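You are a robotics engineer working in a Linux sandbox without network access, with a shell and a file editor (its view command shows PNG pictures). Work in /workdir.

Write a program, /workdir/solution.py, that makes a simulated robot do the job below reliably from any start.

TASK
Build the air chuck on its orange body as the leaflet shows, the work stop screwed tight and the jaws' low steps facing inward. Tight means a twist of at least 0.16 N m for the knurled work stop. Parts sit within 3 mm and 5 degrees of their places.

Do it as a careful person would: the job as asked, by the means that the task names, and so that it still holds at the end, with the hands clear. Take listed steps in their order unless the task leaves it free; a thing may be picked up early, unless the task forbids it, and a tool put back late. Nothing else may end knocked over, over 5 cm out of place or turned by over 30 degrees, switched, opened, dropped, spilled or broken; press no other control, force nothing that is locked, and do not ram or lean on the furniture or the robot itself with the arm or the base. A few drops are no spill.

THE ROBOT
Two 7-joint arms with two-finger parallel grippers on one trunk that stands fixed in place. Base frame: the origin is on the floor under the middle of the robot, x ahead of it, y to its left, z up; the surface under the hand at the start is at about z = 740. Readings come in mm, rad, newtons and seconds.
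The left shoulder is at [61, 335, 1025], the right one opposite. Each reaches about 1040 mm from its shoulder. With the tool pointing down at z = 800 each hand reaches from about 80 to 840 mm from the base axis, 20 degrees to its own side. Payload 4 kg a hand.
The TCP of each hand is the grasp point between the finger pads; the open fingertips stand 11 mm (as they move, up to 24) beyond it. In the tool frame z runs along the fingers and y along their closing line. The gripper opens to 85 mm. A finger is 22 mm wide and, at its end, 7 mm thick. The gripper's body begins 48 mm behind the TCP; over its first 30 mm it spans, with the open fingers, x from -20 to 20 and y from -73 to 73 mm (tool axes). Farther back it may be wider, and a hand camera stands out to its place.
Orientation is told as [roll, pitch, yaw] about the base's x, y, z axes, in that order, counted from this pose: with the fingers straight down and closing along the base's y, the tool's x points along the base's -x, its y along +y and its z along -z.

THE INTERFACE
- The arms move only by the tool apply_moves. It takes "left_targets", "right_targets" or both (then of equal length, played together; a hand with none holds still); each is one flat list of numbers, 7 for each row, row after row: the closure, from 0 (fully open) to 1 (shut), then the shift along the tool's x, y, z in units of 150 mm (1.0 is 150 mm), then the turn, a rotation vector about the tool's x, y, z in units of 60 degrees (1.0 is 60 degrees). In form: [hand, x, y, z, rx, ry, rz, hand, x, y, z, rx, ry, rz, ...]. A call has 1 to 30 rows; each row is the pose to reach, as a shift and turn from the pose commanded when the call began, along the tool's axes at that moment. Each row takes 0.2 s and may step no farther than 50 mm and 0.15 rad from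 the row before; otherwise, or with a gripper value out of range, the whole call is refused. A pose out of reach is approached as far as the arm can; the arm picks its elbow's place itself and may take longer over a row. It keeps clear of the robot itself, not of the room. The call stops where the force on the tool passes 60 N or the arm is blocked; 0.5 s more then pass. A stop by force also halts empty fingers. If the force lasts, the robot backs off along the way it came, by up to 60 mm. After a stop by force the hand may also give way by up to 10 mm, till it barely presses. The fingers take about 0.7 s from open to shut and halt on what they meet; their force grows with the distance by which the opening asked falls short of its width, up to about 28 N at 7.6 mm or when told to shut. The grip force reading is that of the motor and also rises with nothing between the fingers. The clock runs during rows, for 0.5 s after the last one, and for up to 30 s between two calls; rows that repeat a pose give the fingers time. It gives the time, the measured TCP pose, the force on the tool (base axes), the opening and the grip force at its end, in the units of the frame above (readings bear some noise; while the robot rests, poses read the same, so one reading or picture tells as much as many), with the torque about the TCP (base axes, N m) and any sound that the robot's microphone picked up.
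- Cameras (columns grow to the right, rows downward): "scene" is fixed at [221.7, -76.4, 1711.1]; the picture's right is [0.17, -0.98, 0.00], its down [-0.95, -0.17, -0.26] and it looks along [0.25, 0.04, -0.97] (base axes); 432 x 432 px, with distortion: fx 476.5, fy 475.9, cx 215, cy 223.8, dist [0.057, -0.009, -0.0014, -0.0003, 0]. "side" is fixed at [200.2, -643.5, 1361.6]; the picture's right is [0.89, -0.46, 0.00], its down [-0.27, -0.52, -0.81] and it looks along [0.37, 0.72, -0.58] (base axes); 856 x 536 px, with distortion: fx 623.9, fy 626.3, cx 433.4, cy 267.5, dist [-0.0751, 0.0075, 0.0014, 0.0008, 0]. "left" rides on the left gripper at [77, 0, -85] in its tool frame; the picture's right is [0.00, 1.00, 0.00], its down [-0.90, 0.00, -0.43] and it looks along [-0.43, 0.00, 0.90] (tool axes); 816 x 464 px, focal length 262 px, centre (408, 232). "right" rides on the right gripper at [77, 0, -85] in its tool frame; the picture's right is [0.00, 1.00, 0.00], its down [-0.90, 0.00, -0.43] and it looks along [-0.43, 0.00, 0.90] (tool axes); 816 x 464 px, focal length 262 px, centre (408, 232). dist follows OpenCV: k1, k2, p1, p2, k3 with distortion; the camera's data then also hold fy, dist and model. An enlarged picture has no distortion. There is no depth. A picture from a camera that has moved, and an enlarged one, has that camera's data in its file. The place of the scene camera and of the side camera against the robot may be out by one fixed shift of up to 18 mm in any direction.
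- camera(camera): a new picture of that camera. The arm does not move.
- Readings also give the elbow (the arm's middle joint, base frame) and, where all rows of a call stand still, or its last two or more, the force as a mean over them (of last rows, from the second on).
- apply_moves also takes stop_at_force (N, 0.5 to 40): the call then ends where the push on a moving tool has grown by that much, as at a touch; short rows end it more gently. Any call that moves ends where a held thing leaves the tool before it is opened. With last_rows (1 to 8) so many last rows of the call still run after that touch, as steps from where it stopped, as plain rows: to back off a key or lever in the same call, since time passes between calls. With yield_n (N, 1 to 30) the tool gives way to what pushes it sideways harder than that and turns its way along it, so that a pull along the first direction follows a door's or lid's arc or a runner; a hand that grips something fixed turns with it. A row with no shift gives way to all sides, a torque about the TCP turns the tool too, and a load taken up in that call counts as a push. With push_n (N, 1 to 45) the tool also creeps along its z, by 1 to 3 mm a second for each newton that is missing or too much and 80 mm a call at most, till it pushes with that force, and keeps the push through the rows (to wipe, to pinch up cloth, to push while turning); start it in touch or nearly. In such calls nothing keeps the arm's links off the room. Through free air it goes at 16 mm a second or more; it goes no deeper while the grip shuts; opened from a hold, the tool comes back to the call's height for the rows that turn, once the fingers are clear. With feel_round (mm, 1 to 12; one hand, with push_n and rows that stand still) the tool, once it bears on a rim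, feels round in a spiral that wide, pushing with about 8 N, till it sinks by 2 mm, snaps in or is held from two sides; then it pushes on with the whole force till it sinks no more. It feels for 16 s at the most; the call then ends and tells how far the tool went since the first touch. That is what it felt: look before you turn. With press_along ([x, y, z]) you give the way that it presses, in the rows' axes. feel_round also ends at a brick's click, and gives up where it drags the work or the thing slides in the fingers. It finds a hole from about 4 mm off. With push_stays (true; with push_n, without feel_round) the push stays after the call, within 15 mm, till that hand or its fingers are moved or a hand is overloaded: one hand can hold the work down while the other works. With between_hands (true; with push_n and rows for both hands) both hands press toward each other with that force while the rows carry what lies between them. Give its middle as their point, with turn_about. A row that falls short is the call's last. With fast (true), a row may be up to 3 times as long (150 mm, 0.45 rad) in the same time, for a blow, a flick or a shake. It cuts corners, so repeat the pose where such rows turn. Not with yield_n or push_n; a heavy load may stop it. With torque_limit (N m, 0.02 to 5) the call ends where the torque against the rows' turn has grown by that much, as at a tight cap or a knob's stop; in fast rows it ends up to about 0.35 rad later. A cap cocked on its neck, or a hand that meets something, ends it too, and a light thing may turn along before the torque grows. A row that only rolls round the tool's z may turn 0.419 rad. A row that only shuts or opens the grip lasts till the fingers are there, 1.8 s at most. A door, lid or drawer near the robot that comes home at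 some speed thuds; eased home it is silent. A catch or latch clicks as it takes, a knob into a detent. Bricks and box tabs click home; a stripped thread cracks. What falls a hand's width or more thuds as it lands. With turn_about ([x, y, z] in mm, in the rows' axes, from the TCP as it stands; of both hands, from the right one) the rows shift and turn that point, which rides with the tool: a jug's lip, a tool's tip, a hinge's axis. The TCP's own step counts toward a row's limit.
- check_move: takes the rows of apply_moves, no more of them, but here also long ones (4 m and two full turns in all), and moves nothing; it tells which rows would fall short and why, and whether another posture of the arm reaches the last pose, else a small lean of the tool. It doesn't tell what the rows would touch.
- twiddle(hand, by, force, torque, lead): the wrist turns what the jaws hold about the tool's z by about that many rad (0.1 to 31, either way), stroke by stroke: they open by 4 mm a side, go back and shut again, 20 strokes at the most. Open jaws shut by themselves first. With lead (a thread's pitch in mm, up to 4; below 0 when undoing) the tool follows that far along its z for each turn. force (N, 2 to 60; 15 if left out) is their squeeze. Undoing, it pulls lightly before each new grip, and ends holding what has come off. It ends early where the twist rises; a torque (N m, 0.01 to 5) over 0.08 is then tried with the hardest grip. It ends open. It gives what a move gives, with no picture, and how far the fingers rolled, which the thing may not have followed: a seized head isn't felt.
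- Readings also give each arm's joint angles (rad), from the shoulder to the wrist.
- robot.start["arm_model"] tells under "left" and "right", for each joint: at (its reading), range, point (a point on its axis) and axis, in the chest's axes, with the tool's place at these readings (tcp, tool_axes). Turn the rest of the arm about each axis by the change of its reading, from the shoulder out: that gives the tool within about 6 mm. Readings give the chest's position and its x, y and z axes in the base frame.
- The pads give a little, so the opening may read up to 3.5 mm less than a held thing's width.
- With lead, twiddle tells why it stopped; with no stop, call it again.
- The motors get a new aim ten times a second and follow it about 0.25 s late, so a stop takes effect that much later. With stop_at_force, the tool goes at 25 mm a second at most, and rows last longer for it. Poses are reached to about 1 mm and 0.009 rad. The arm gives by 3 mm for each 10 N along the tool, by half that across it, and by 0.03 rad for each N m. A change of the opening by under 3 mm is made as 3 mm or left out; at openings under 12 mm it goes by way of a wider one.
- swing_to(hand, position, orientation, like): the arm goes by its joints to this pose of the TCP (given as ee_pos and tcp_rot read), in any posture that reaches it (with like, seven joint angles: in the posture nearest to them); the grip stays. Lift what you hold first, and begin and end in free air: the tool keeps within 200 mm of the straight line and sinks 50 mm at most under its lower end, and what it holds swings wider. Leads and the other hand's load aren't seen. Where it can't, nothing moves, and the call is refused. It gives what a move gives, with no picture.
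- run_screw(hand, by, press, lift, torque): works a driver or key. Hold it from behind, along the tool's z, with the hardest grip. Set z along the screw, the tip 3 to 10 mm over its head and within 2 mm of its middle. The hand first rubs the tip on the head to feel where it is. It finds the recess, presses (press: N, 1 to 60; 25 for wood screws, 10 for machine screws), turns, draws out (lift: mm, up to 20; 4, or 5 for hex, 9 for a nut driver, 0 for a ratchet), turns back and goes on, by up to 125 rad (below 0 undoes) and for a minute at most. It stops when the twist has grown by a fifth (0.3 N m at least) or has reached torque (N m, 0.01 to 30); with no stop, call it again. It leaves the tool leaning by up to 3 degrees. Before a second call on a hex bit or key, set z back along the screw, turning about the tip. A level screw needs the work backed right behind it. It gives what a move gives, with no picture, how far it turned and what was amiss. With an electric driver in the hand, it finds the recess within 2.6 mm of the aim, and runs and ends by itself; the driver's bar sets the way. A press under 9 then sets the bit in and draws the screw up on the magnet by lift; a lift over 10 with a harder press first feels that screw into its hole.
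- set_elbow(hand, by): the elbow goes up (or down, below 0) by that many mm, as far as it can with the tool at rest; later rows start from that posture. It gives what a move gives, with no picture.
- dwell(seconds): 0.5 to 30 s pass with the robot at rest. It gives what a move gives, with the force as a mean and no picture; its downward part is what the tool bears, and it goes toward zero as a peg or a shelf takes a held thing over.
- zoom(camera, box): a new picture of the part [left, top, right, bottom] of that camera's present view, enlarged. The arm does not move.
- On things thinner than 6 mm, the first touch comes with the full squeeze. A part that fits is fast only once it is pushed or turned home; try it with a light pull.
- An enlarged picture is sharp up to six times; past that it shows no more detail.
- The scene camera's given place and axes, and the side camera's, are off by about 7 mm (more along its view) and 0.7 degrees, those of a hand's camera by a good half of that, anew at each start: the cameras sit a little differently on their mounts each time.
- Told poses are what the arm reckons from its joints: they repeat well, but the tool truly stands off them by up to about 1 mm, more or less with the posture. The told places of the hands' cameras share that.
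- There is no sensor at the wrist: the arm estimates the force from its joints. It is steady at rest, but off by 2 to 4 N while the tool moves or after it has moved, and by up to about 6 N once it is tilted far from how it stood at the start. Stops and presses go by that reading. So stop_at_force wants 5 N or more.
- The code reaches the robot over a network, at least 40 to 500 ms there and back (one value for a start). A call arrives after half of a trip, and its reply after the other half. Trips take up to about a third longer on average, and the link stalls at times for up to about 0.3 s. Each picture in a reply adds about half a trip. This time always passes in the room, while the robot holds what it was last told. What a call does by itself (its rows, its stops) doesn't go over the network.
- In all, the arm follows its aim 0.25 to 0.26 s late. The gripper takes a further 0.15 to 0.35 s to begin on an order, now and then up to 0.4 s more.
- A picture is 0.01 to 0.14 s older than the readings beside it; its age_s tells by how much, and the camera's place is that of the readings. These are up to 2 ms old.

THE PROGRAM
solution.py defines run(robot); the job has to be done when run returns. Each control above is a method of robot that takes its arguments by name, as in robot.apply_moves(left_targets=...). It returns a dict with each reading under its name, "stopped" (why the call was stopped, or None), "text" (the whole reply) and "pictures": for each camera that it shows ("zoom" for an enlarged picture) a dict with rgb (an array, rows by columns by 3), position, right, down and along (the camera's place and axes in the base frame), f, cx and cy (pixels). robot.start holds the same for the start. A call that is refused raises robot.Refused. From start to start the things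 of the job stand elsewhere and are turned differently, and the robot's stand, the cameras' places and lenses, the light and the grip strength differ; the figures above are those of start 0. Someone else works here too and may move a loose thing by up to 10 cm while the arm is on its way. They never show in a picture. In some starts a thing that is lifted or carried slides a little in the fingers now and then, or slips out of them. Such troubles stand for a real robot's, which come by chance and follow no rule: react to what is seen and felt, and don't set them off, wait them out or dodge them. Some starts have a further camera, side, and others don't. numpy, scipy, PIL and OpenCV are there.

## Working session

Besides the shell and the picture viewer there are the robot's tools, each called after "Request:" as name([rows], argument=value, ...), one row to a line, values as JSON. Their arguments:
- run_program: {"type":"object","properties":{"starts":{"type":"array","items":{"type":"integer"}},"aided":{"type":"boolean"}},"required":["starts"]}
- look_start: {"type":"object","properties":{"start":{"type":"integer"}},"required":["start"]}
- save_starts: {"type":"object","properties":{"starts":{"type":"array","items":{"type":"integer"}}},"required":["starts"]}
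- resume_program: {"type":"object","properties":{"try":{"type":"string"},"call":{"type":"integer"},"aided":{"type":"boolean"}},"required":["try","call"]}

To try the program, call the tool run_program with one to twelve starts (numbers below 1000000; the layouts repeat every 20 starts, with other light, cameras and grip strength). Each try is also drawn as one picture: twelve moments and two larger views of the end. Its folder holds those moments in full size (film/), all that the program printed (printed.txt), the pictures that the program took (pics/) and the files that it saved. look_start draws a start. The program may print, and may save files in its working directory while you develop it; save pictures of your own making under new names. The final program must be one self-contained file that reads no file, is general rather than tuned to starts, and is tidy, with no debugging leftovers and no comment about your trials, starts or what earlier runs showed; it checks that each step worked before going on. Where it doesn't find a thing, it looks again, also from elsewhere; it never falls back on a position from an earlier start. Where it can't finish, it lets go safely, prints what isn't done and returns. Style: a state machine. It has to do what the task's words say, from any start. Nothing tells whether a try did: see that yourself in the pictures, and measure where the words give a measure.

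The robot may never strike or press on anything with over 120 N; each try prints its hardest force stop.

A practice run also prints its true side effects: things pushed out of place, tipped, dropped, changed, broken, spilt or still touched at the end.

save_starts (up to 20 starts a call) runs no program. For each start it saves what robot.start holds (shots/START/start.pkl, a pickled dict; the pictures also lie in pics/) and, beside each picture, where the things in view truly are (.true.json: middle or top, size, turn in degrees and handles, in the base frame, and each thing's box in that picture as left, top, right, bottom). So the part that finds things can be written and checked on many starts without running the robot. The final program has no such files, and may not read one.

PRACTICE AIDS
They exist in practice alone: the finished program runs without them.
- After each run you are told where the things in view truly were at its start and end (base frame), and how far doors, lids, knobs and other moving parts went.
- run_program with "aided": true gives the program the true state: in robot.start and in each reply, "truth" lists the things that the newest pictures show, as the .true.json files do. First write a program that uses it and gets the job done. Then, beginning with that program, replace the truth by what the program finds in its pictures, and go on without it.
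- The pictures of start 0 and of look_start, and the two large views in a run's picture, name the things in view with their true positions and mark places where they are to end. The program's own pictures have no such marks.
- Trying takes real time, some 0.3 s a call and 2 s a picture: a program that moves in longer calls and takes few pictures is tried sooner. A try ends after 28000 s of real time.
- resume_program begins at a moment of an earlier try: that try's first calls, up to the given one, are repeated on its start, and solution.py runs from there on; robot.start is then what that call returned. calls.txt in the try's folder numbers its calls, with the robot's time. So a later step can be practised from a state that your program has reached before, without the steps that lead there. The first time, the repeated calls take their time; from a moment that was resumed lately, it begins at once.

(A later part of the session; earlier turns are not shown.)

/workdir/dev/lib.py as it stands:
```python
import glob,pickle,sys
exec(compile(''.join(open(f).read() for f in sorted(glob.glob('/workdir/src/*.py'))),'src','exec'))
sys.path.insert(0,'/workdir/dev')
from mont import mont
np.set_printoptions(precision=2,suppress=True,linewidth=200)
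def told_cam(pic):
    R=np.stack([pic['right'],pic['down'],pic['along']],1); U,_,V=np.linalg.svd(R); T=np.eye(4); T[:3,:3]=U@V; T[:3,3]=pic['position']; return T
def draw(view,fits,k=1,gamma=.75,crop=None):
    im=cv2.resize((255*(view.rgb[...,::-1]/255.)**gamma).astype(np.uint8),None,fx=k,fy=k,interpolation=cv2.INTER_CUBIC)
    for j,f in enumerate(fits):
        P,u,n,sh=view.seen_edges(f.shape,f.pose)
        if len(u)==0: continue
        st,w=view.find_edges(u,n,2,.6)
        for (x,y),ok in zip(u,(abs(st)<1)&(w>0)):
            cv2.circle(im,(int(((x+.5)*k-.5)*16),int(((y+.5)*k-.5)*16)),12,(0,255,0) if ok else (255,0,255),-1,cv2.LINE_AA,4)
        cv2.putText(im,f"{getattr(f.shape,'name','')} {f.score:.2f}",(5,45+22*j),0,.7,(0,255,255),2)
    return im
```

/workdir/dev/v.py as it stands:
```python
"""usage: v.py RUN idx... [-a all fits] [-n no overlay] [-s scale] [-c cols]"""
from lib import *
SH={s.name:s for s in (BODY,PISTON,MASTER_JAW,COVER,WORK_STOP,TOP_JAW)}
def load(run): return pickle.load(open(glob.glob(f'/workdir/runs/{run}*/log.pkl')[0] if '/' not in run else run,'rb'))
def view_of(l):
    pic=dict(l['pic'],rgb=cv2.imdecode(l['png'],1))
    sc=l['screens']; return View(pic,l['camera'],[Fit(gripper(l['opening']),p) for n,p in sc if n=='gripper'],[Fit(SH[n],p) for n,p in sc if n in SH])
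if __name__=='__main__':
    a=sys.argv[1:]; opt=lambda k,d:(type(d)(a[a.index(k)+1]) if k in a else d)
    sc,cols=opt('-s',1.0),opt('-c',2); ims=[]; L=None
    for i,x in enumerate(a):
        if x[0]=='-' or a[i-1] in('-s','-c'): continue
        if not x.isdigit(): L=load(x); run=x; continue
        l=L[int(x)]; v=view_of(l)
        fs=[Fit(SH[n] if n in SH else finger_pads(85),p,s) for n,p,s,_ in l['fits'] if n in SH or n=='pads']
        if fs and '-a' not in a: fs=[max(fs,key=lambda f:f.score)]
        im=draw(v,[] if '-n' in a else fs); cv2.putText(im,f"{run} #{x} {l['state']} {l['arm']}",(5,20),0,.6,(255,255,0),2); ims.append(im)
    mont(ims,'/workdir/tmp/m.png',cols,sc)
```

```bash
cd /workdir; python3 dev/s.py 011 | cut -c1-170 | awk '{k=$0; if(k!=p) print; p=k}' | head -130
```

```text
011_start1 FAIL cpu 1872 gaps -0.5..13.8 miss 0.7 ['pick#119 master jaw 0.29', 'pick#129 master jaw 0.36', 'pick#150 master jaw 0.28', 'pick#160 master jaw 0.24', 'check#
  !! DROPPED piston over chuck tilt 5 [556.61  70.45 850.39] [left piston 0]
  !! Setback in carry: dropped on purpose [left piston 0]
  !!   truth chuck piston [573.0, 24.0, 794.0] tilt 63 yaw -33.0 [left piston 0]
    pick left piston None cost 4.4 margin 5.0 w 20 slants 9 53
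  !! DROPPED master jaw over table tilt 18 [424.92  15.65 819.16] [right master jaw 2]
  !! Setback in carry: dropped on purpose [right master jaw 2]
  !!   truth master jaw [398.0, 106.0, 750.0] tilt 90 yaw -32.0 [right master jaw 2]
  !! DROPPED master jaw over chuck tilt 5 [518.56  65.15 839.14] [right master jaw 1]
  !! Setback in carry: dropped on purpose [right master jaw 1]
  !!   truth master jaw [398.0, 106.0, 750.0] tilt 90 yaw -32.0 [right master jaw 1]
  !!   truth master jaw [511.0, 67.0, 793.0] tilt 94 yaw 19.0 [right master jaw 1]
  !! Setback in choose: no master jaw can be taken where it lies [right master jaw 1]
  !!   truth master jaw [398.0, 106.0, 750.0] tilt 90 yaw -32.0 [right master jaw 1]
  !!   truth master jaw [511.0, 67.0, 793.0] tilt 94 yaw 19.0 [right master jaw 1]
  !! Setback in choose: no master jaw can be taken where it lies [right master jaw 1]
  !!   truth master jaw [398.0, 106.0, 750.0] tilt 90 yaw -32.0 [right master jaw 1]
  !!   truth master jaw [511.0, 67.0, 793.0] tilt 94 yaw 19.0 [right master jaw 1]
    pick left master jaw None cost 3.7 margin 3.7 w 31 slants 10 0
  !! Setback in pick: the master jaw is no longer where it was [left master jaw None]
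  !!   truth master jaw [398.0, 106.0, 750.0] tilt 90 yaw -32.0 [left master jaw None]
  !!   truth master jaw [511.0, 67.0, 793.0] tilt 94 yaw 19.0 [left master jaw None]
    pick left master jaw None cost 3.6 margin 2.0 w 20 slants 35 0
  !! Setback in pick: the master jaw is no longer where it was [left master jaw None]
  !!   truth master jaw [398.0, 106.0, 750.0] tilt 90 yaw -32.0 [left master jaw None]
  !!   truth master jaw [511.0, 67.0, 793.0] tilt 94 yaw 19.0 [left master jaw None]
  !! Setback in choose: no master jaw can be taken where it lies [left master jaw None]
  !!   truth master jaw [398.0, 106.0, 750.0] tilt 90 yaw -32.0 [left master jaw None]
  !!   truth master jaw [511.0, 67.0, 793.0] tilt 94 yaw 19.0 [left master jaw None]
    pick left master jaw None cost 3.6 margin 2.6 w 20 slants 36 0
  !! Setback in pick: the master jaw is no longer where it was [left master jaw None]
  !!   truth master jaw [398.0, 106.0, 750.0] tilt 90 yaw -32.0 [left master jaw None]
  !!   truth master jaw [511.0, 67.0, 793.0] tilt 94 yaw 19.0 [left master jaw None]
    pick left master jaw None cost 3.6 margin 2.0 w 31 slants 40 0
  !! Setback in pick: the master jaw is no longer where it was [left master jaw None]
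  !!   truth master jaw [398.0, 106.0, 750.0] tilt 90 yaw -32.0 [left master jaw None]
  !!   truth master jaw [511.0, 67.0, 793.0] tilt 94 yaw 19.0 [left master jaw None]
    pick left master jaw None cost 3.6 margin 2.6 w 31 slants 15 0
    pick left master jaw None cost 3.1 margin 6.0 w 31 slants 52 38
  !! DROPPED master jaw over table tilt 24 [419.38 123.94 820.46] [right master jaw 2]
  !! Setback in carry: dropped on purpose [right master jaw 2]
  !!   truth master jaw [339.0, 124.0, 754.0] tilt 104 yaw 177.0 [right master jaw 2]
    pick left master jaw None cost 4.2 margin 6.0 w 20 slants 7 8
    pick left master jaw None cost 3.7 margin 6.0 w 14 slants 45 45
  !! Setback in insert: the master jaw does not go in [left master jaw 2]
  !! DROPPED cover over chuck tilt 10 [529.2   31.87 844.34] [left cover 0]
  !! Setback in carry: dropped on purpose [left cover 0]
  !!   truth chuck cover [530.0, 31.0, 816.0] tilt 19 yaw 31.0 [left cover 0]
    pick right cover 0 cost 6.3 margin 6.0 w 34 slants 19 0
  !! DROPPED work stop over chuck tilt 4 [542.47  20.83 838.77] [right work stop 0]
  !! Setback in carry: dropped on purpose [right work stop 0]
  !!   truth knurled work stop [628.0, -91.0, 747.0] tilt 180 yaw -58.0 [right work stop 0]
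  !! Not done. Still to be put in or made fast: 1 x work stop, 3 x top jaw [right work stop 0]
011_start2 FAIL cpu 397 gaps -0.1..0.2 miss 0.4 ['pick#84 work stop 0.36']
  !! DROPPED piston over table tilt 30 [468.34 203.35 821.53] [left piston 0]
  !! Setback in carry: dropped on purpose [left piston 0]
  !! DROPPED master jaw over table tilt 33 [457.61  26.79 822.44] [right master jaw 1]
  !! Setback in carry: dropped on purpose [right master jaw 1]
  !!   truth master jaw [383.0, 95.0, 754.0] tilt 104 yaw 106.0 [right master jaw 1]
  !! DROPPED master jaw over table tilt 30 [489.41 -62.95 820.65] [left master jaw 0]
  !! Setback in carry: dropped on purpose [left master jaw 0]
  !!   truth master jaw [424.0, -21.0, 750.0] tilt 90 yaw -79.0 [left master jaw 0]
  !!   truth master jaw [383.0, 95.0, 754.0] tilt 104 yaw 106.0 [left master jaw 0]
    pick left master jaw None cost 4.0 margin 3.9 w 24 slants 45 45
    pick right master jaw None cost 6.1 margin 6.0 w 20 slants 8 22
    pick right master jaw None cost 4.6 margin 6.0 w 14 slants 38 52
  !! DROPPED master jaw over chuck tilt 4 [638.83 -30.04 838.7 ] [right master jaw 0]
  !! Setback in carry: dropped on purpose [right master jaw 0]
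  !!   truth master jaw [673.0, -98.0, 750.0] tilt 90 yaw -64.0 [right master jaw 0]
    pick right master jaw None cost 3.0 margin 6.0 w 31 slants 52 38
  !! DROPPED cover over table tilt 7 [604.41  78.12 812.81] [left cover 0]
  !! Setback in carry: dropped on purpose [left cover 0]
  !! DROPPED work stop over table tilt 47 [431.2   84.53 813.77] [left work stop 0]
  !! Setback in carry: dropped on purpose [left work stop 0]
  !! Setback in recover: the left arm stopped short: out of reach [left work stop 0]
  !!   truth knurled work stop [421.0, 142.0, 747.0] tilt 180 yaw -74.0 [left work stop 0]
  !! Setback in survey: the left arm stopped short: out of reach [left work stop 0]
  !!   truth knurled work stop [421.0, 142.0, 747.0] tilt 180 yaw -74.0 [left work stop 0]
  !! Setback in survey: the left arm stopped short: out of reach [left work stop 0]
  !!   truth knurled work stop [421.0, 142.0, 747.0] tilt 180 yaw -74.0 [left work stop 0]
    pick right work stop None cost 4.0 margin 6.0 w 32 slants 1 0
  !! Setback in pick: the left arm stopped short: out of reach [right work stop None]
  !! Setback in recover: the left arm stopped short: out of reach [right work stop None]
    pick right work stop None cost 4.0 margin 6.0 w 32 slants 1 0
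  !! Setback in pick: the left arm stopped short: out of reach [right work stop None]
  !! Setback in recover: the left arm stopped short: out of reach [right work stop None]
    pick right work stop None cost 4.0 margin 6.0 w 32 slants 1 0
  !! Setback in pick: the left arm stopped short: out of reach [right work stop None]
  !! Setback in recover: the left arm stopped short: out of reach [right work stop None]
    pick right work stop None cost 4.0 margin 6.0 w 32 slants 1 0
  !! Setback in pick: the left arm stopped short: out of reach [right work stop None]
  !! Setback in recover: the left arm stopped short: out of reach [right work stop None]
    pick right work stop None cost 4.0 margin 6.0 w 32 slants 1 0
  !! Setback in pick: the work stop is no longer where it was [right work stop None]
  !!   truth knurled work stop [421.0, 142.0, 747.0] tilt 180 yaw -74.0 [right work stop None]
  !! Not done. Still to be put in or made fast: 1 x work stop, 3 x top jaw [left work stop None]
```

```bash
cd /workdir && awk '/DROPPED work stop/{f=1} f' runs/011_start1/trace.txt | grep -E "#|==|!!" | cut -c1-150 | head -24; echo ....;  awk '/DROPPED master jaw over chuck/{f=1} f' runs/011_start1/trace.txt | grep -E "#|== (pick|choose|survey)" | cut -c1-150 | head -30
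```

```text
!! DROPPED work stop over chuck tilt 4 [542.47  20.83 838.77]
!! Setback in carry: dropped on purpose
== recover  cpu 1864
== survey  cpu 1864
!!   truth knurled work stop [628.0, -91.0, 747.0] tilt 180 yaw -58.0
      #239 piston 0.40 ev57 [626.54 -87.38 759.57] yaw -0.0 tilt 0.0
      #239 master jaw 0.34 ev2 [621.68 -87.51 757.75] yaw 105.9 tilt 0.1
      #239 work stop 0.75 ev205 [628.9  -88.75 745.04] yaw 0.0 tilt 0.0
      #239 top jaw 0.31 ev-19 [617.41 -86.77 759.92] yaw 88.4 tilt 0.0
      #239 work stop 0.71 ev229 [629.13 -88.88 747.55] yaw -5.0 tilt 179.7
      #239 work stop 0.71 ev229 [629.13 -88.88 747.55] yaw -5.0 tilt 179.7
== choose  cpu 1870
== give_up  cpu 1872
!! Not done. Still to be put in or made fast: 1 x work stop, 3 x top jaw
....
== survey  cpu 359
      #107 master jaw 0.33 ev-1 [494.88 -14.14 802.4 ] yaw 153.5 tilt 104.7
      #107 master jaw 0.34 ev3 [497.37 -15.41 803.55] yaw 151.5 tilt 76.0
      #108 master jaw 0.60 ev182 [510.49  66.75 795.68] yaw -153.7 tilt 95.2
      #108 master jaw 0.86 ev325 [511.62  67.19 791.57] yaw -131.2 tilt 94.1
== choose  cpu 400
== choose  cpu 401
== survey  cpu 401
      #110 piston 0.16 ev-135 [403.68  97.35 757.48] yaw -0.0 tilt 0.0
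      #110 master jaw 0.24 ev-68 [401.73 100.3  757.69] yaw 58.2 tilt 0.2
      #110 work stop 0.26 ev-34 [395.9  103.06 747.28] yaw 0.0 tilt 0.0
      #110 top jaw 0.32 ev-11 [405.24 102.54 759.71] yaw -119.8 tilt 0.1
      #110 master jaw 0.95 ev336 [398.6  105.44 750.12] yaw 148.3 tilt 89.1
      #112 master jaw 0.30 ev-19 [523.34  -8.67 805.18] yaw -35.0 tilt 102.5
      #112 master jaw 0.33 ev0 [495.23 -14.49 800.43] yaw 152.6 tilt 104.6
      #113 master jaw 0.59 ev173 [510.59  66.8  795.4 ] yaw -152.6 tilt 95.3
      #113 master jaw 0.85 ev320 [511.62  67.19 791.63] yaw -131.3 tilt 94.1
== choose  cpu 455
== choose  cpu 456
== survey  cpu 456
      #115 piston 0.18 ev-118 [403.57  97.74 758.01] yaw 0.0 tilt 0.0
      #115 master jaw 0.24 ev-65 [402.14 100.39 759.67] yaw 57.9 tilt 0.2
      #115 work stop 0.21 ev-55 [399.52 100.89 747.45] yaw -0.0 tilt 0.0
      #115 top jaw 0.30 ev-28 [405.29 102.55 759.84] yaw -119.8 tilt 0.1
      #115 master jaw 0.95 ev332 [398.63 105.45 750.22] yaw 148.3 tilt 89.1
      #117 master jaw 0.31 ev-8 [494.83 -14.1  802.72] yaw 153.5 tilt 104.8
      #117 master jaw 0.36 ev11 [505.48   2.47 810.97] yaw 133.6 tilt 148.5
      #118 master jaw 0.65 ev214 [510.75  66.87 794.47] yaw -150.2 tilt 95.2
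      #118 master jaw 0.54 ev126 [509.39  66.76 802.79] yaw 173.5 tilt 94.0
== choose  cpu 519
```

```bash
cd /workdir && grep -n "DROPPED work stop" runs/011_start2/trace.txt; awk '/DROPPED work stop/{f=NR} {L[NR]=$0} END{for(i=f-7;i<f+22;i++) print L[i]}' runs/011_start2/trace.txt | cut -c1-330 | sed 's/F \[[^]]*\]//'
```

```text
500:!! DROPPED work stop over table tilt 47 [431.2   84.53 813.77]
   l t633.3 [431.4  86.2 817.6] yaw0.002 lean [-2.  7.] w 44.3 0.1  q567 [0.08 0.7  2.49] 
   l t636.6 [431.3  86.2 767.1] yaw0.004 lean [-2.  7.] w 44.3 0.0  q567 [0.07 0.57 2.5 ] 
   l t638.0 [431.   86.1 767.3] yaw0.002 lean [5. 7.] w 31.6 41.6  q567 [0.07 0.58 2.5 ] 
   l t639.7 [430.9  85.9 820.3] yaw0.002 lean [5. 5.] w 31.6 41.4  q567 [0.07 0.72 2.49] 
   l t642.2 [444.2  77.7 827.6] yaw-0.004 lean [379. 723.] w 31.6 42.0  q567 [0.02 1.97 2.55] 
   l t643.5 [444.2  77.7 827.7] yaw-0.004 lean [379. 722.] w 46.5 0.1  q567 [0.02 1.97 2.55] 
   l t644.4 [444.2  77.7 827.6] yaw-0.004 lean [379. 722.] w 46.5 0.1  q567 [0.02 1.97 2.55] 
!! DROPPED work stop over table tilt 47 [431.2   84.53 813.77]
!! Setback in carry: dropped on purpose
== recover  cpu 98
   l t645.6 [444.2  77.7 827.6] yaw-0.004 lean [379. 722.] w 52.4 0.1  q567 [0.02 1.97 2.55] 
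   l t647.5 [453.6  72.5 837.4] yaw-0.004 lean [379. 722.] w 52.4 0.0  q567 [0.02 2.04 2.56] 
   l t648.4 [453.3  72.6 847.2] yaw-0.003 lean [377. 722.] w 52.4 0.0  q567 [0.02 2.05 2.55] ['left hand out of reach, approached as far as the arm can: row 1 (row 1: joint 6 at its end (1 is at the shoulder); short by 6.0 mm and 0.0 rad)']
!! Setback in recover: the left arm stopped short: out of reach
== recover  cpu 98
== choose  cpu 98
== survey  cpu 98
!!   truth knurled work stop [421.0, 142.0, 747.0] tilt 180 yaw -74.0
      #77 piston 0.22 ev-87 [ 491.97 -556.96  757.92] yaw -0.0 tilt 0.0
      #77 master jaw 0.34 ev5 [ 494.08 -556.5   758.78] yaw 92.4 tilt 0.0
      #77 work stop 0.14 ev-98 [ 469.39 -560.62  746.46] yaw 0.0 tilt 0.0
      #77 top jaw 0.35 ev13 [ 496.34 -562.82  759.93] yaw -84.4 tilt 0.1
      #77 work stop 0.54 ev100 [ 492.15 -556.41  755.48] yaw 0.5 tilt 91.7
      #77 work stop 0.54 ev100 [ 492.15 -556.41  755.48] yaw 0.5 tilt 91.7
      #78 piston 0.26 ev-58 [ 438.16 -560.09  758.65] yaw -0.1 tilt 0.1
      #78 master jaw 0.36 ev17 [ 445.86 -555.94  759.16] yaw 80.0 tilt 0.0
      #78 work stop 0.22 ev-55 [ 437.77 -565.29  747.09] yaw 0.0 tilt 0.0
      #78 top jaw 0.33 ev-5 [ 443.76 -554.95  759.88] yaw -96.7 tilt 0.0
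      #78 work stop 0.50 ev71 [ 446.6  -555.97  757.67] yaw 173.2 tilt 89.9
```

```bash
cd /workdir && sed -i 's/fs=\[max(fs,key=lambda f:f.score)\]/fs=[max(fs,key=v.evidence)]/' dev/v.py && python3 dev/v.py 011_start1 239 106 108 119 011_start2 84 -c 2 -s 0.9
```

```text
(no output)
```

View /workdir/tmp/m.png

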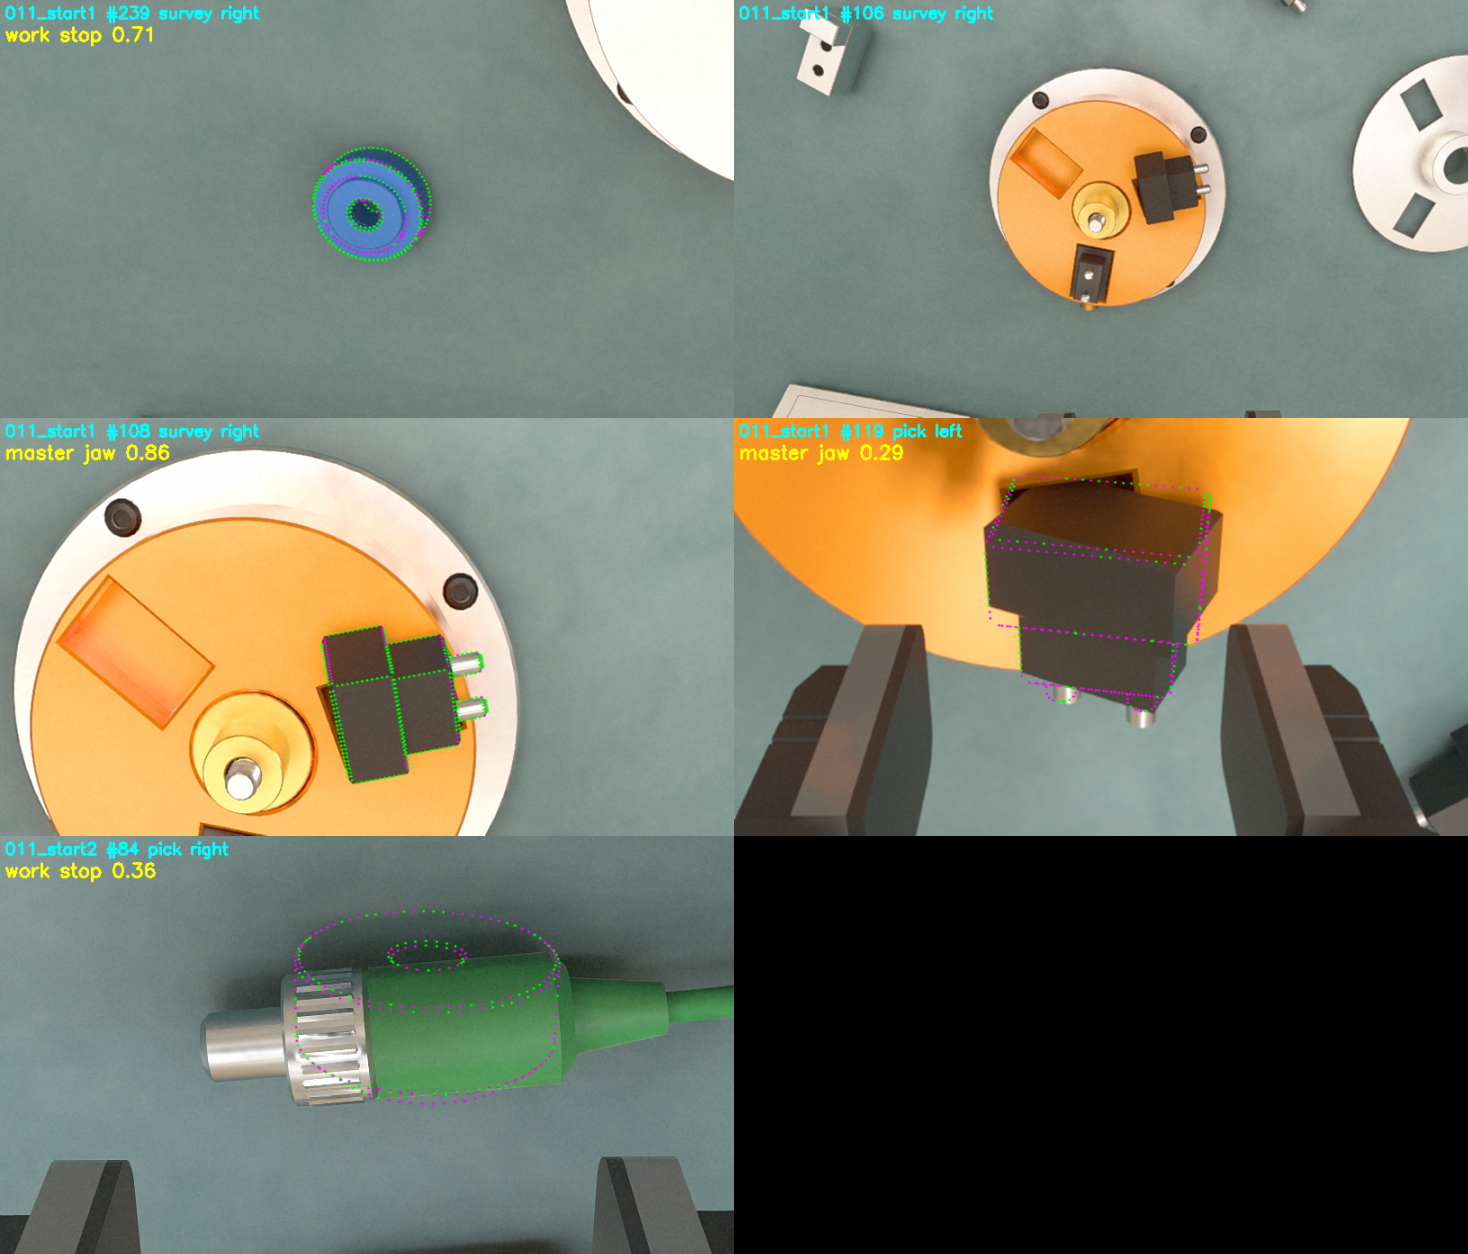

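```bash
cd /workdir && awk '/does not go in/{f=NR} {L[NR]=$0} END{for(i=f-13;i<f+22;i++) print L[i]}' runs/011_start1/trace.txt | cut -c1-190 | sed 's/q567 \[[^]]*\]//'; awk '/DROPPED cover/{f=1} f' runs/011_start1/trace.txt | grep -E "#|== (pick|choose|survey)" | cut -c1-110 | head -30
```

```text
== carry  cpu 1513
   l t2051.5 [420.1 115.6 844.4] yaw0.794 lean [ 6. -2.] w 14.1 24.5 F [-0.3, 1.8, -0.1]  
   l t2053.6 [515.9  -2.3 872.1] yaw1.056 lean [-3.  1.] w 14.1 24.3 F [-0.8, 2.5, 0.0]  
   l t2055.7 [515.6  -2.  844.8] yaw1.056 lean [-2.  1.] w 14.1 24.6 F [1.1, 2.2, 1.0]  
== aim  cpu 1513
      #188 master jaw 0.74 ev219 [515.68  -1.6  820.45] yaw 60.9 tilt 0.1
      hold True shift [-0.39  0.08  0.31] turn [ 0.06  0.05 -0.29]
      #189 orange body 0.84 ev620 [534.41  29.79 778.45] yaw -0.0 tilt 0.1 d [-0.31  0.07 -0.07] [ 0.03  0.01 -0.01]
   l t2057.8 [514.7  -4.  842.8] yaw1.038 lean [-3.  2.] w 14.1 25.1 F [1.1, 3.0, 1.9]  
   l t2059.5 [515.   -3.8 832.4] yaw1.040 lean [-2.  1.] w 14.1 25.1 F [0.6, 1.4, 2.2]  
== insert  cpu 1514
   l t2061.4 [515.6  -3.6 827. ] yaw1.040 lean [-2.  1.] w 14.1 24.8 F [-0.7, 2.0, 0.3]  ["stopped in row 6 (left hand): the force on the tool changed by as much as w
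      gap 13.83 miss [-0.11 -0.32]
!! Setback in insert: the master jaw does not go in
== recover  cpu 1514
== carry  cpu 1514
   l t2063.1 [515.   -3.8 872. ] yaw1.040 lean [-2.  1.] w 14.1 24.7 F [0.4, 0.7, -1.3]  
   l t2064.3 [515.   -3.9 872.9] yaw1.039 lean [ 6. -4.] w 14.1 24.8 F [0.3, 0.6, -1.5]  
   l t2066.4 [515.4  -3.  844.7] yaw1.040 lean [ 4. -3.] w 14.1 25.0 F [0.5, 0.3, 1.7]  
== aim  cpu 1514
      #190 master jaw 0.72 ev212 [515.61  -2.42 820.35] yaw 59.9 tilt 0.4
      hold True shift [-0.02 -0.01 -0.  ] turn [-0.01 -0.01 -0.02]
      #191 orange body 0.84 ev628 [534.71  29.99 778.41] yaw -0.0 tilt 0.1 d [ 0.    0.29 -0.11] [ 0.06 -0.01 -0.  ]
   l t2068.6 [515.6  -3.6 842.8] yaw1.045 lean [9. 1.] w 14.1 24.6 F [-0.3, 0.4, 1.0]  
   l t2070.3 [515.6  -3.5 832.1] yaw1.045 lean [9. 1.] w 14.1 24.5 F [-1.4, -0.3, 2.0]  
== insert  cpu 1514
   l t2073.3 [515.8  -3.1 812.6] yaw1.045 lean [3. 4.] w 14.1 25.5 F [-0.2, -0.3, 4.5]  
      gap -0.51 miss [0.19 0.12]
== release  cpu 1514
   l t2074.6 [515.5  -3.2 810.8] yaw1.045 lean [3. 4.] w 20.4 0.1 F [0.4, -0.2, 2.0]  
   l t2076.4 [515.5  -2.9 846.1] yaw1.045 lean [3. 4.] w 20.4 0.0 F [-1.5, -0.1, -1.6]  
== check  cpu 1514
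      #192 master jaw 0.69 ev228 [515.1   -3.29 789.77] yaw 60.1 tilt 1.2
== choose  cpu 1515
== pick ('left', 'cover', 0, 'cost 5.6 margin 6.0 w 34 slants 0 0') cpu 1515
== survey  cpu 1515
      #195 piston 0.10 ev-195 [ 651.93 -365.98  758.14] yaw -0.0 tilt 0.0
      #195 master jaw 0.14 ev-144 [ 651.88 -366.12  758.78] yaw 89.7 tilt 0.0
      #195 work stop 0.05 ev-145 [ 645.16 -361.01  746.62] yaw -0.0 tilt 0.0
      #195 top jaw 0.20 ev-120 [ 656.81 -367.34  760.38] yaw 179.8 tilt 0.0
      #196 piston 0.07 ev-219 [ 689.8  -358.44  758.39] yaw -0.0 tilt 0.0
      #196 master jaw 0.12 ev-154 [ 698.06 -366.46  758.69] yaw 89.8 tilt 0.0
      #196 work stop 0.08 ev-129 [ 683.   -361.12  746.68] yaw 0.0 tilt 0.0
      #196 top jaw 0.18 ev-132 [ 682.23 -368.47  759.45] yaw 179.8 tilt 0.0
      #197 piston 0.08 ev-211 [ 720.61 -358.91  758.27] yaw -0.0 tilt 0.0
      #197 master jaw 0.13 ev-147 [ 713.05 -369.18  758.81] yaw -0.2 tilt 0.0
      #197 work stop 0.06 ev-139 [ 686.52 -322.18  746.63] yaw -0.0 tilt 0.0
      #197 top jaw 0.14 ev-172 [ 709.68 -334.72  759.48] yaw 178.2 tilt 0.0
      #198 piston 0.08 ev-173 [ 738.67 -358.73  758.48] yaw -0.0 tilt 0.0
      #198 master jaw 0.14 ev-119 [ 739.71 -354.65  758.63] yaw -0.1 tilt 0.0
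      #198 work stop 0.09 ev-126 [ 710.83 -361.27  746.65] yaw -0.0 tilt 0.0
      #198 top jaw 0.20 ev-102 [ 732.19 -359.8   759.84] yaw 179.9 tilt 0.0
      #200 cover 0.14 ev-296 [584.07  37.16 843.12] yaw -134.7 tilt 106.2
      #200 cover 0.14 ev-191 [588.74  35.15 844.48] yaw -114.6 tilt 107.9
      #201 cover 0.16 ev-182 [481.94  55.27 845.35] yaw -45.3 tilt 90.1
      #201 cover 0.17 ev-168 [481.79  55.14 845.92] yaw 23.2 tilt 89.8
      #202 cover 0.07 ev-398 [581.17  67.8  844.09] yaw -134.1 tilt 109.0
      #202 cover 0.08 ev-262 [564.32  83.67 845.76] yaw 117.6 tilt 71.7
      #204 piston 0.24 ev-81 [ 725.67 -150.28  757.87] yaw 0.0 tilt 0.0
      #204 master jaw 0.21 ev-93 [ 732.36 -160.94  758.46] yaw 11.5 tilt 0.0
      #204 work stop 0.27 ev-34 [ 716.02 -152.28  746.91] yaw -0.0 tilt 0.0
      #204 top jaw 0.22 ev-88 [ 710.42 -167.06  759.63] yaw -0.5 tilt 0.0
      #205 piston 0.19 ev-118 [ 494.37 -496.75  757.9 ] yaw 0.0 tilt 0.0
      #205 master jaw 0.32 ev-7 [ 486.05 -504.57  758.66] yaw 92.4 tilt 0.0
      #205 work stop 0.23 ev-50 [ 494.55 -485.62  746.49] yaw 0.0 tilt 0.0
```

```bash
cd /workdir && ls && wc -l src/* dev/* && cat src/a_head.py src/b_shapes.py
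```

```text
dev
pics
runs
shots
solution.py
src
start0
tmp
   103 src/a_head.py
   236 src/b_shapes.py
   294 src/c_vision.py
   181 src/d_arm.py
   242 src/e_plan.py
   387 src/f_job.py
    63 dev/ba.py
    80 dev/ba2.py
    36 dev/base.py
    11 dev/build.py
    52 dev/dims.py
    36 dev/drop.py
   112 dev/geo.py
    17 dev/lib.py
    14 dev/mont.py
    25 dev/s.py
     9 dev/show.py
    10 dev/t1.py
    19 dev/t2.py
    10 dev/t3.py
    14 dev/t4.py
    14 dev/t5.py
    18 dev/t6.py
    34 dev/t7.py
    12 dev/t8.py
    31 dev/t9.py
    69 dev/trace.py
    18 dev/v.py
  2147 total
"""Builds the air chuck: piston, master jaws, cover, work stop, top jaws.

Every part is found by fitting its edge model to pictures of the hand cameras, measured again
between the fingers, set down under a force limit and checked in its place.  A part that was
moved or has slipped out is looked for again and, where it lies on its side, stood up first.
Lengths are in mm, angles in rad, and a pose is a 4 x 4 matrix in the base frame.
"""
from dataclasses import dataclass, replace
from functools import cached_property, lru_cache
from itertools import islice, product

import cv2
import numpy as np
from scipy.ndimage import maximum_filter
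from scipy.spatial.transform import Rotation

TAU = 2 * np.pi
QUARTER = TAU / 4


# ------------------------------------------------------------------------------------- poses

def pose(position=(0, 0, 0), turn=(0, 0, 0)):
    """Pose from a position and a rotation vector."""
    result = np.eye(4)
    result[:3, :3] = cv2.Rodrigues(np.array(turn, float))[0]
    result[:3, 3] = position
    return result


def upright(x, y, z, yaw=0.0):
    return pose((x, y, z), (0, 0, yaw))


def spin(angle):
    return pose(turn=(0, 0, angle))


def pitch(angle):
    return pose(turn=(0, angle, 0))


def inverse(frame):
    return np.linalg.inv(frame)


def apply(frame, points):
    return np.asarray(points, float) @ frame[:3, :3].T + frame[:3, 3]


def shifted(frame, by):
    return pose(by) @ frame


def raised(frame, by):
    return shifted(frame, (0, 0, by))


def turned(frame, turn, about):
    """The pose turned by a rotation vector about a point."""
    return pose(about, turn) @ pose(-np.asarray(about, float)) @ frame


def between(one, other, share):
    step = inverse(one) @ other
    return one @ pose(share * step[:3, 3], share * turn_of(step))


def close(one, other, distance, angle):
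    step = inverse(one) @ other
    return norm(step[:3, 3]) < distance and norm(turn_of(step)) < angle


def turn_of(frame):
    return Rotation.from_matrix(frame[:3, :3]).as_rotvec()


def yaw_of(frame):
    """Twist about the vertical of a pose that is not upside down."""
    return np.arctan2(frame[1, 0] - frame[0, 1], frame[0, 0] + frame[1, 1])


def tilt_of(frame):
    return np.arccos(np.clip(frame[2, 2], -1, 1))


def lean_of(frame):
    """The rotation vector that tips the vertical into the pose's z."""
    return unit(np.array([-frame[1, 2], frame[0, 2], 0])) * tilt_of(frame)


def wrap(angle, period=TAU):
    return (angle + period / 2) % period - period / 2


def norm(vector):
    return float(np.linalg.norm(vector))


def unit(vectors):
    return vectors / np.maximum(np.linalg.norm(vectors, axis=-1, keepdims=True), 1e-9)


# ------------------------------------------------------------------------------------ shapes

def segment(start, end, spacing):
    """Points along a straight edge, each followed by its tangent."""
    start, end = np.array(start, float), np.array(end, float)
    count = max(2, int(norm(end - start) / spacing))
    points = start + np.outer(np.arange(1, count + 1) / (count + 1), end - start)
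    return np.hstack([points, np.tile(unit(end - start), (count, 1))])


@dataclass
class Prism:
    """An upright box (half sizes hx, hy) or cylinder (radius hx), or a hole of that form."""
    z0: float
    z1: float
    hx: float
    hy: float = None
    x: float = 0.0
    y: float = 0.0
    top: float = 0.0        # chamfers
    bottom: float = 0.0
    hole: bool = False
    turn: float = 0.0       # about the shape's axis

    def __post_init__(self):
        self.frame = spin(self.turn) @ pose((self.x, self.y, 0))
        self.unframe = inverse(self.frame)

    def distance(self, points):
        """Signed distance, negative inside."""
        x, y, z = np.moveaxis(apply(self.unframe, points), -1, 0)
        if self.hy is None:
            side = np.hypot(x, y) - self.hx
        else:
            side = np.maximum(abs(x) - self.hx, abs(y) - self.hy)
        bevel = np.maximum(0, np.maximum(z - self.z1 + self.top, self.z0 + self.bottom - z))
        if self.hole:
            return np.maximum(side - bevel, np.maximum(z - self.z1 - 0.5, self.z0 - z - self.bottom))
        return np.maximum(side + bevel, np.maximum(z - self.z1, self.z0 - z))

    def placed(self, edges):
        return np.hstack([apply(self.frame, edges[:, :3]), edges[:, 3:] @ self.frame[:3, :3].T])

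    def outline(self, grow, z, spacing):
        hx = self.hx + grow
        if self.hy is None:
            angle = np.linspace(0, TAU, max(16, int(TAU * hx / spacing)), endpoint=False)
            cos, sin = np.cos(angle), np.sin(angle)
            return self.placed(np.c_[hx * cos, hx * sin, z + 0 * cos, -sin, cos, 0 * cos])
        hy = self.hy + grow
        corners = [(hx, hy, z), (-hx, hy, z), (-hx, -hy, z), (hx, -hy, z)]
        return self.placed(np.vstack([segment(corners[i - 1], corners[i], spacing) for i in range(4)]))

    def rims(self, spacing):
        sign = 1 if self.hole else -1
        levels = {(0, self.z1 - self.top), (sign * self.top, self.z1),
                  (0, self.z0 + self.bottom), (sign * self.bottom, self.z0)}
        return np.vstack([self.outline(grow, z, spacing) for grow, z in sorted(levels)])

    def sides(self, eye, spacing):
        """The upright edges of a box, or the outline of a cylinder as seen from the eye."""
        if self.hy is None:
            ex, ey, _ = apply(self.unframe, eye)
            half = np.arccos(min(1, self.hx / max(np.hypot(ex, ey), 1e-6)))
            angles = np.arctan2(ey, ex) + np.array([-half, half])
            feet = self.hx * np.c_[np.cos(angles), np.sin(angles)]
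        else:
            feet = [(i * self.hx, j * self.hy) for i in (-1, 1) for j in (-1, 1)]
        return self.placed(np.vstack([segment((*foot, self.z0 + self.bottom), (*foot, self.z1 - self.top), spacing)
                                      for foot in feet]))

    def hides(self, points, eye, margin):
        """Which points have this prism, grown sideways by the margin, between them and the eye."""
        start = apply(self.unframe, points)
        way = apply(self.unframe, eye) - start
        way[abs(way) < 1e-9] = 1e-9
        slabs = [(2, self.z0, self.z1)]
        near, far = np.zeros(len(start)), np.ones(len(start))
        if self.hy is None:
            length = (way[:, :2] ** 2).sum(1)
            middle = -(start[:, :2] * way[:, :2]).sum(1) / length
            square = middle ** 2 - ((start[:, :2] ** 2).sum(1) - (self.hx + margin) ** 2) / length
            half = np.sqrt(np.maximum(square, 0))
            near, far = np.maximum(near, middle - half), np.minimum(far, middle + half)
        else:
            slabs += [(0, -self.hx - margin, self.hx + margin), (1, -self.hy - margin, self.hy + margin)]
        for axis, low, high in slabs:
            a, b = (low - start[:, axis]) / way[:, axis], (high - start[:, axis]) / way[:, axis]
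            near, far = np.maximum(near, np.minimum(a, b)), np.minimum(far, np.maximum(a, b))
        return (far - near) * np.linalg.norm(way, axis=1) > 1.2


class Shape:
    """A thing made of prisms, with the edges that a camera sees on it."""
    SIGHT = np.r_[0.4, 0.8, 1.3, np.arange(2, 12, 1.0), np.arange(12, 70, 2.0)]

    def __init__(self, name, prisms, period=TAU, spacing=1.3, lines=()):
        self.name, self.period, self.spacing = name, period, spacing     # period 0: round
        self.solids = [prism for prism in prisms if not prism.hole]
        self.holes = [prism for prism in prisms if prism.hole]
        rims = np.vstack([prism.rims(spacing) for prism in prisms] + list(lines))
        self.rims = rims[self.on_an_edge(rims[:, :3])]
        self.points = self.rims[:, :3]
        self.height = max(prism.z1 for prism in self.solids)
        self.middle = np.array([0, 0, self.height / 2])
        self.radius = np.linalg.norm(self.points - self.middle, axis=1).max()

    def distance(self, points):
        result = np.min([prism.distance(points) for prism in self.solids], axis=0)
        for hole in self.holes:
            result = np.maximum(result, -hole.distance(points))
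        return result

    def on_an_edge(self, points):
        """Leaves out the rims that lie buried where two prisms meet."""
        around = points[:, None] + 0.15 * np.vstack([np.eye(3), -np.eye(3)])
        distance = self.distance(around)
        return (distance.max(1) > 0.05) & (distance.min(1) < 0.05)

    def edges(self, eye, thin=1):
        """Points and tangents of the edges that the shape does not hide from the eye itself."""
        edges = np.vstack([self.rims] + [prism.sides(eye, self.spacing) for prism in self.solids])[::thin]
        sight = edges[:, None, :3] + unit(eye - edges[:, :3])[:, None] * self.SIGHT[:, None]
        return edges[self.distance(sight).min(1) > -0.06]

    def turns(self, step):
        """Turns about its axis that cover all looks of the shape."""
        return np.arange(0, (self.period or step) - 0.01, step)

    def aligned(self, frame, like):
        """Of the poses in which the shape looks as in the frame, the one nearest to another pose."""
        turn = yaw_of(inverse(frame) @ like)
        return frame @ spin(turn - wrap(turn, self.period) if self.period else turn)

    def attitudes(self, tilts, step=QUARTER):
        """The shape tipped by each of the tilts, to sides that are a step apart, at all yaws."""
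        for tilt in tilts:
            if np.sin(tilt) < 0.01:
                yield from (spin(yaw) @ pitch(tilt) for yaw in self.turns(0.2))
            else:
                yield from (spin(yaw) @ pitch(tilt) @ spin(side)
                            for yaw, side in product(np.arange(0, TAU, 0.22), self.turns(step)))

    def resting(self, attitude, spot):
        """The pose in that attitude with the middle above the spot and the lowest point level with it."""
        under = np.r_[apply(attitude, self.middle)[:2], apply(attitude, self.points)[:, 2].min()]
        return shifted(attitude, spot - under)


def threefold(**prism):
    return [Prism(turn=k * TAU / 3, **prism) for k in range(3)]


JAW_CIRCLE = 37.9           # radius of the middles of the pockets
BODY = Shape("orange body", [
    Prism(0, 10.15, 70.85), Prism(10.15, 46, 57.77, top=0.8), Prism(46, 77.25, 4.08, top=1.05),
    Prism(30.05, 46, 15.9, top=0.85, hole=True),
    *threefold(z0=30.1, z1=46, hx=15.94, hy=10.26, x=JAW_CIRCLE, top=0.87, hole=True)], TAU / 3, 2.6)
PISTON = Shape("piston", [
    Prism(0, 15.85, 15.58, top=0.4, bottom=0.85), Prism(15.85, 37, 9.99, top=0.4),
    Prism(0, 37, 4.33, top=0.4, bottom=0.8, hole=True)], 0,
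    lines=[Prism(0, 0, 15.58).outline(0, z, 1.3) for z in (6.5, 9.4)])
MASTER_JAW = Shape("master jaw", [
    Prism(0, 15.63, 15.59, 10, top=0.4, bottom=0.8), Prism(15.63, 30, 12, 7, top=0.8),
    *[Prism(30, 38, 2.51, x=x, top=0.9) for x in (-7, 7)]], np.pi)
COVER = Shape("cover", [
    Prism(0, 5.1, 57.85, top=0.4, bottom=0.4), Prism(5.1, 24, 16.9, top=0.4),
    Prism(0, 24, 10.39, top=0.35, bottom=0.8, hole=True),
    *threefold(z0=0, z1=5.1, hx=12.5, hy=7.52, x=JAW_CIRCLE, top=0.35, bottom=0.8, hole=True)], TAU / 3, 2.2)
WORK_STOP = Shape("work stop", [
    Prism(0, 3, 12), Prism(3, 14, 16, top=0.45, bottom=0.45),
    Prism(0, 14, 4.32, top=0.42, bottom=0.8, hole=True)], 0)
TOP_JAW = Shape("top jaw", [                     # the high step is toward +x
    Prism(0, 26, 20, 9, top=0.4, bottom=0.8), Prism(26, 40, 5.31, 8.6, x=14.27, top=0.6),
    *[Prism(0, 26, 2.74, x=x, top=0.42, bottom=0.8, hole=True) for x in (-9.98, 4)]])


def tip_reach(opening):
    """How far the fingertips stand beyond the TCP: the fingers swing on 57 mm links."""
    return np.sqrt(57.15 ** 2 - (opening / 2 - 6) ** 2) - 32.6


def gripper(opening):
    """The gripper's bulk, in the tool frame."""
    tip, half = tip_reach(opening), opening / 2
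    prisms = [Prism(-130, -48, 40, 40)]
    for side in (-1, 1):
        prisms += [Prism(tip - 37.5, tip, 11, 3.5, y=side * (half + 3.5)),
                   Prism(tip - 40, tip - 7, 8, 6, y=side * (half + 12)),
                   Prism(-70, tip - 42, 20, (76 - half) / 2, y=side * (76 + half) / 2)]
    return Shape("gripper", prisms, spacing=20)


@lru_cache
def hand_points(opening):
    """Points all over the fingers, the gripper, its camera and the wrist, in the tool frame."""
    def section(x0, x1, y0, y1, z):
        corners = np.array([(x0, y0, z), (x1, y0, z), (x1, y1, z), (x0, y1, z)])
        return np.vstack([corners] + [segment(corners[i - 1], corners[i], 4 if z > -30 else 12)[:, :3] for i in range(4)])

    tip, half = tip_reach(opening), opening / 2
    depths, widths, backs = (0, 7, 10, 25, 42, 55, tip + 48), (11, 11, 11, 11, 14, 20, 20), (7, 7, 12, 16, 24, 38, 73 - half)
    finger = np.vstack([section(-np.interp(depth, depths, widths), np.interp(depth, depths, widths),
                                half, half + np.interp(depth, depths, backs), tip - depth)
                        for depth in (*range(0, 42, 4), 48, 55, tip + 48)])
    return np.vstack([finger, finger * (1, -1, 1), section(-20, 20, -73, 73, -78),
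                      *[section(55, 96, -22, 22, z) for z in (-74, -100)],
                      *[Prism(0, 0, 45).outline(0, z, 14)[:, :3] for z in range(-80, -320, -20)]])


def finger_pads(opening):
    """The clean edges of the two pads, in the tool frame."""
    tip, width, corner = tip_reach(opening), 10.97, 1.34
    rear, edges = tip - 37.4, []
    for side in (-1, 1):
        face, layer, back = (side * (opening / 2 + y) for y in (0.06, 1.63, 6.68))
        edges += [segment((width, y, rear), (width, y, tip - 5), 1) for y in (face, layer, back)]
        edges += [segment((width, layer, rear), (width, back, rear), 0.5),
                  segment((width - corner, face, tip - corner), (width - corner, back, tip - corner), 0.5),
                  segment((6, face, tip), (-6, face, tip), 1),
                  segment((-width, face, rear), (-width, face, tip - 5), 1),
                  segment((-width, face, rear), (width, face, rear), 1)]
    return Wire(np.vstack(edges))


class Wire:
    """Edges that are always in sight."""
    radius, spacing = 20, 1

    def __init__(self, edges):
        self.rims, self.middle = edges, edges[:, :3].mean(0)

    def edges(self, eye, thin=1):
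        return self.rims[::thin]
```

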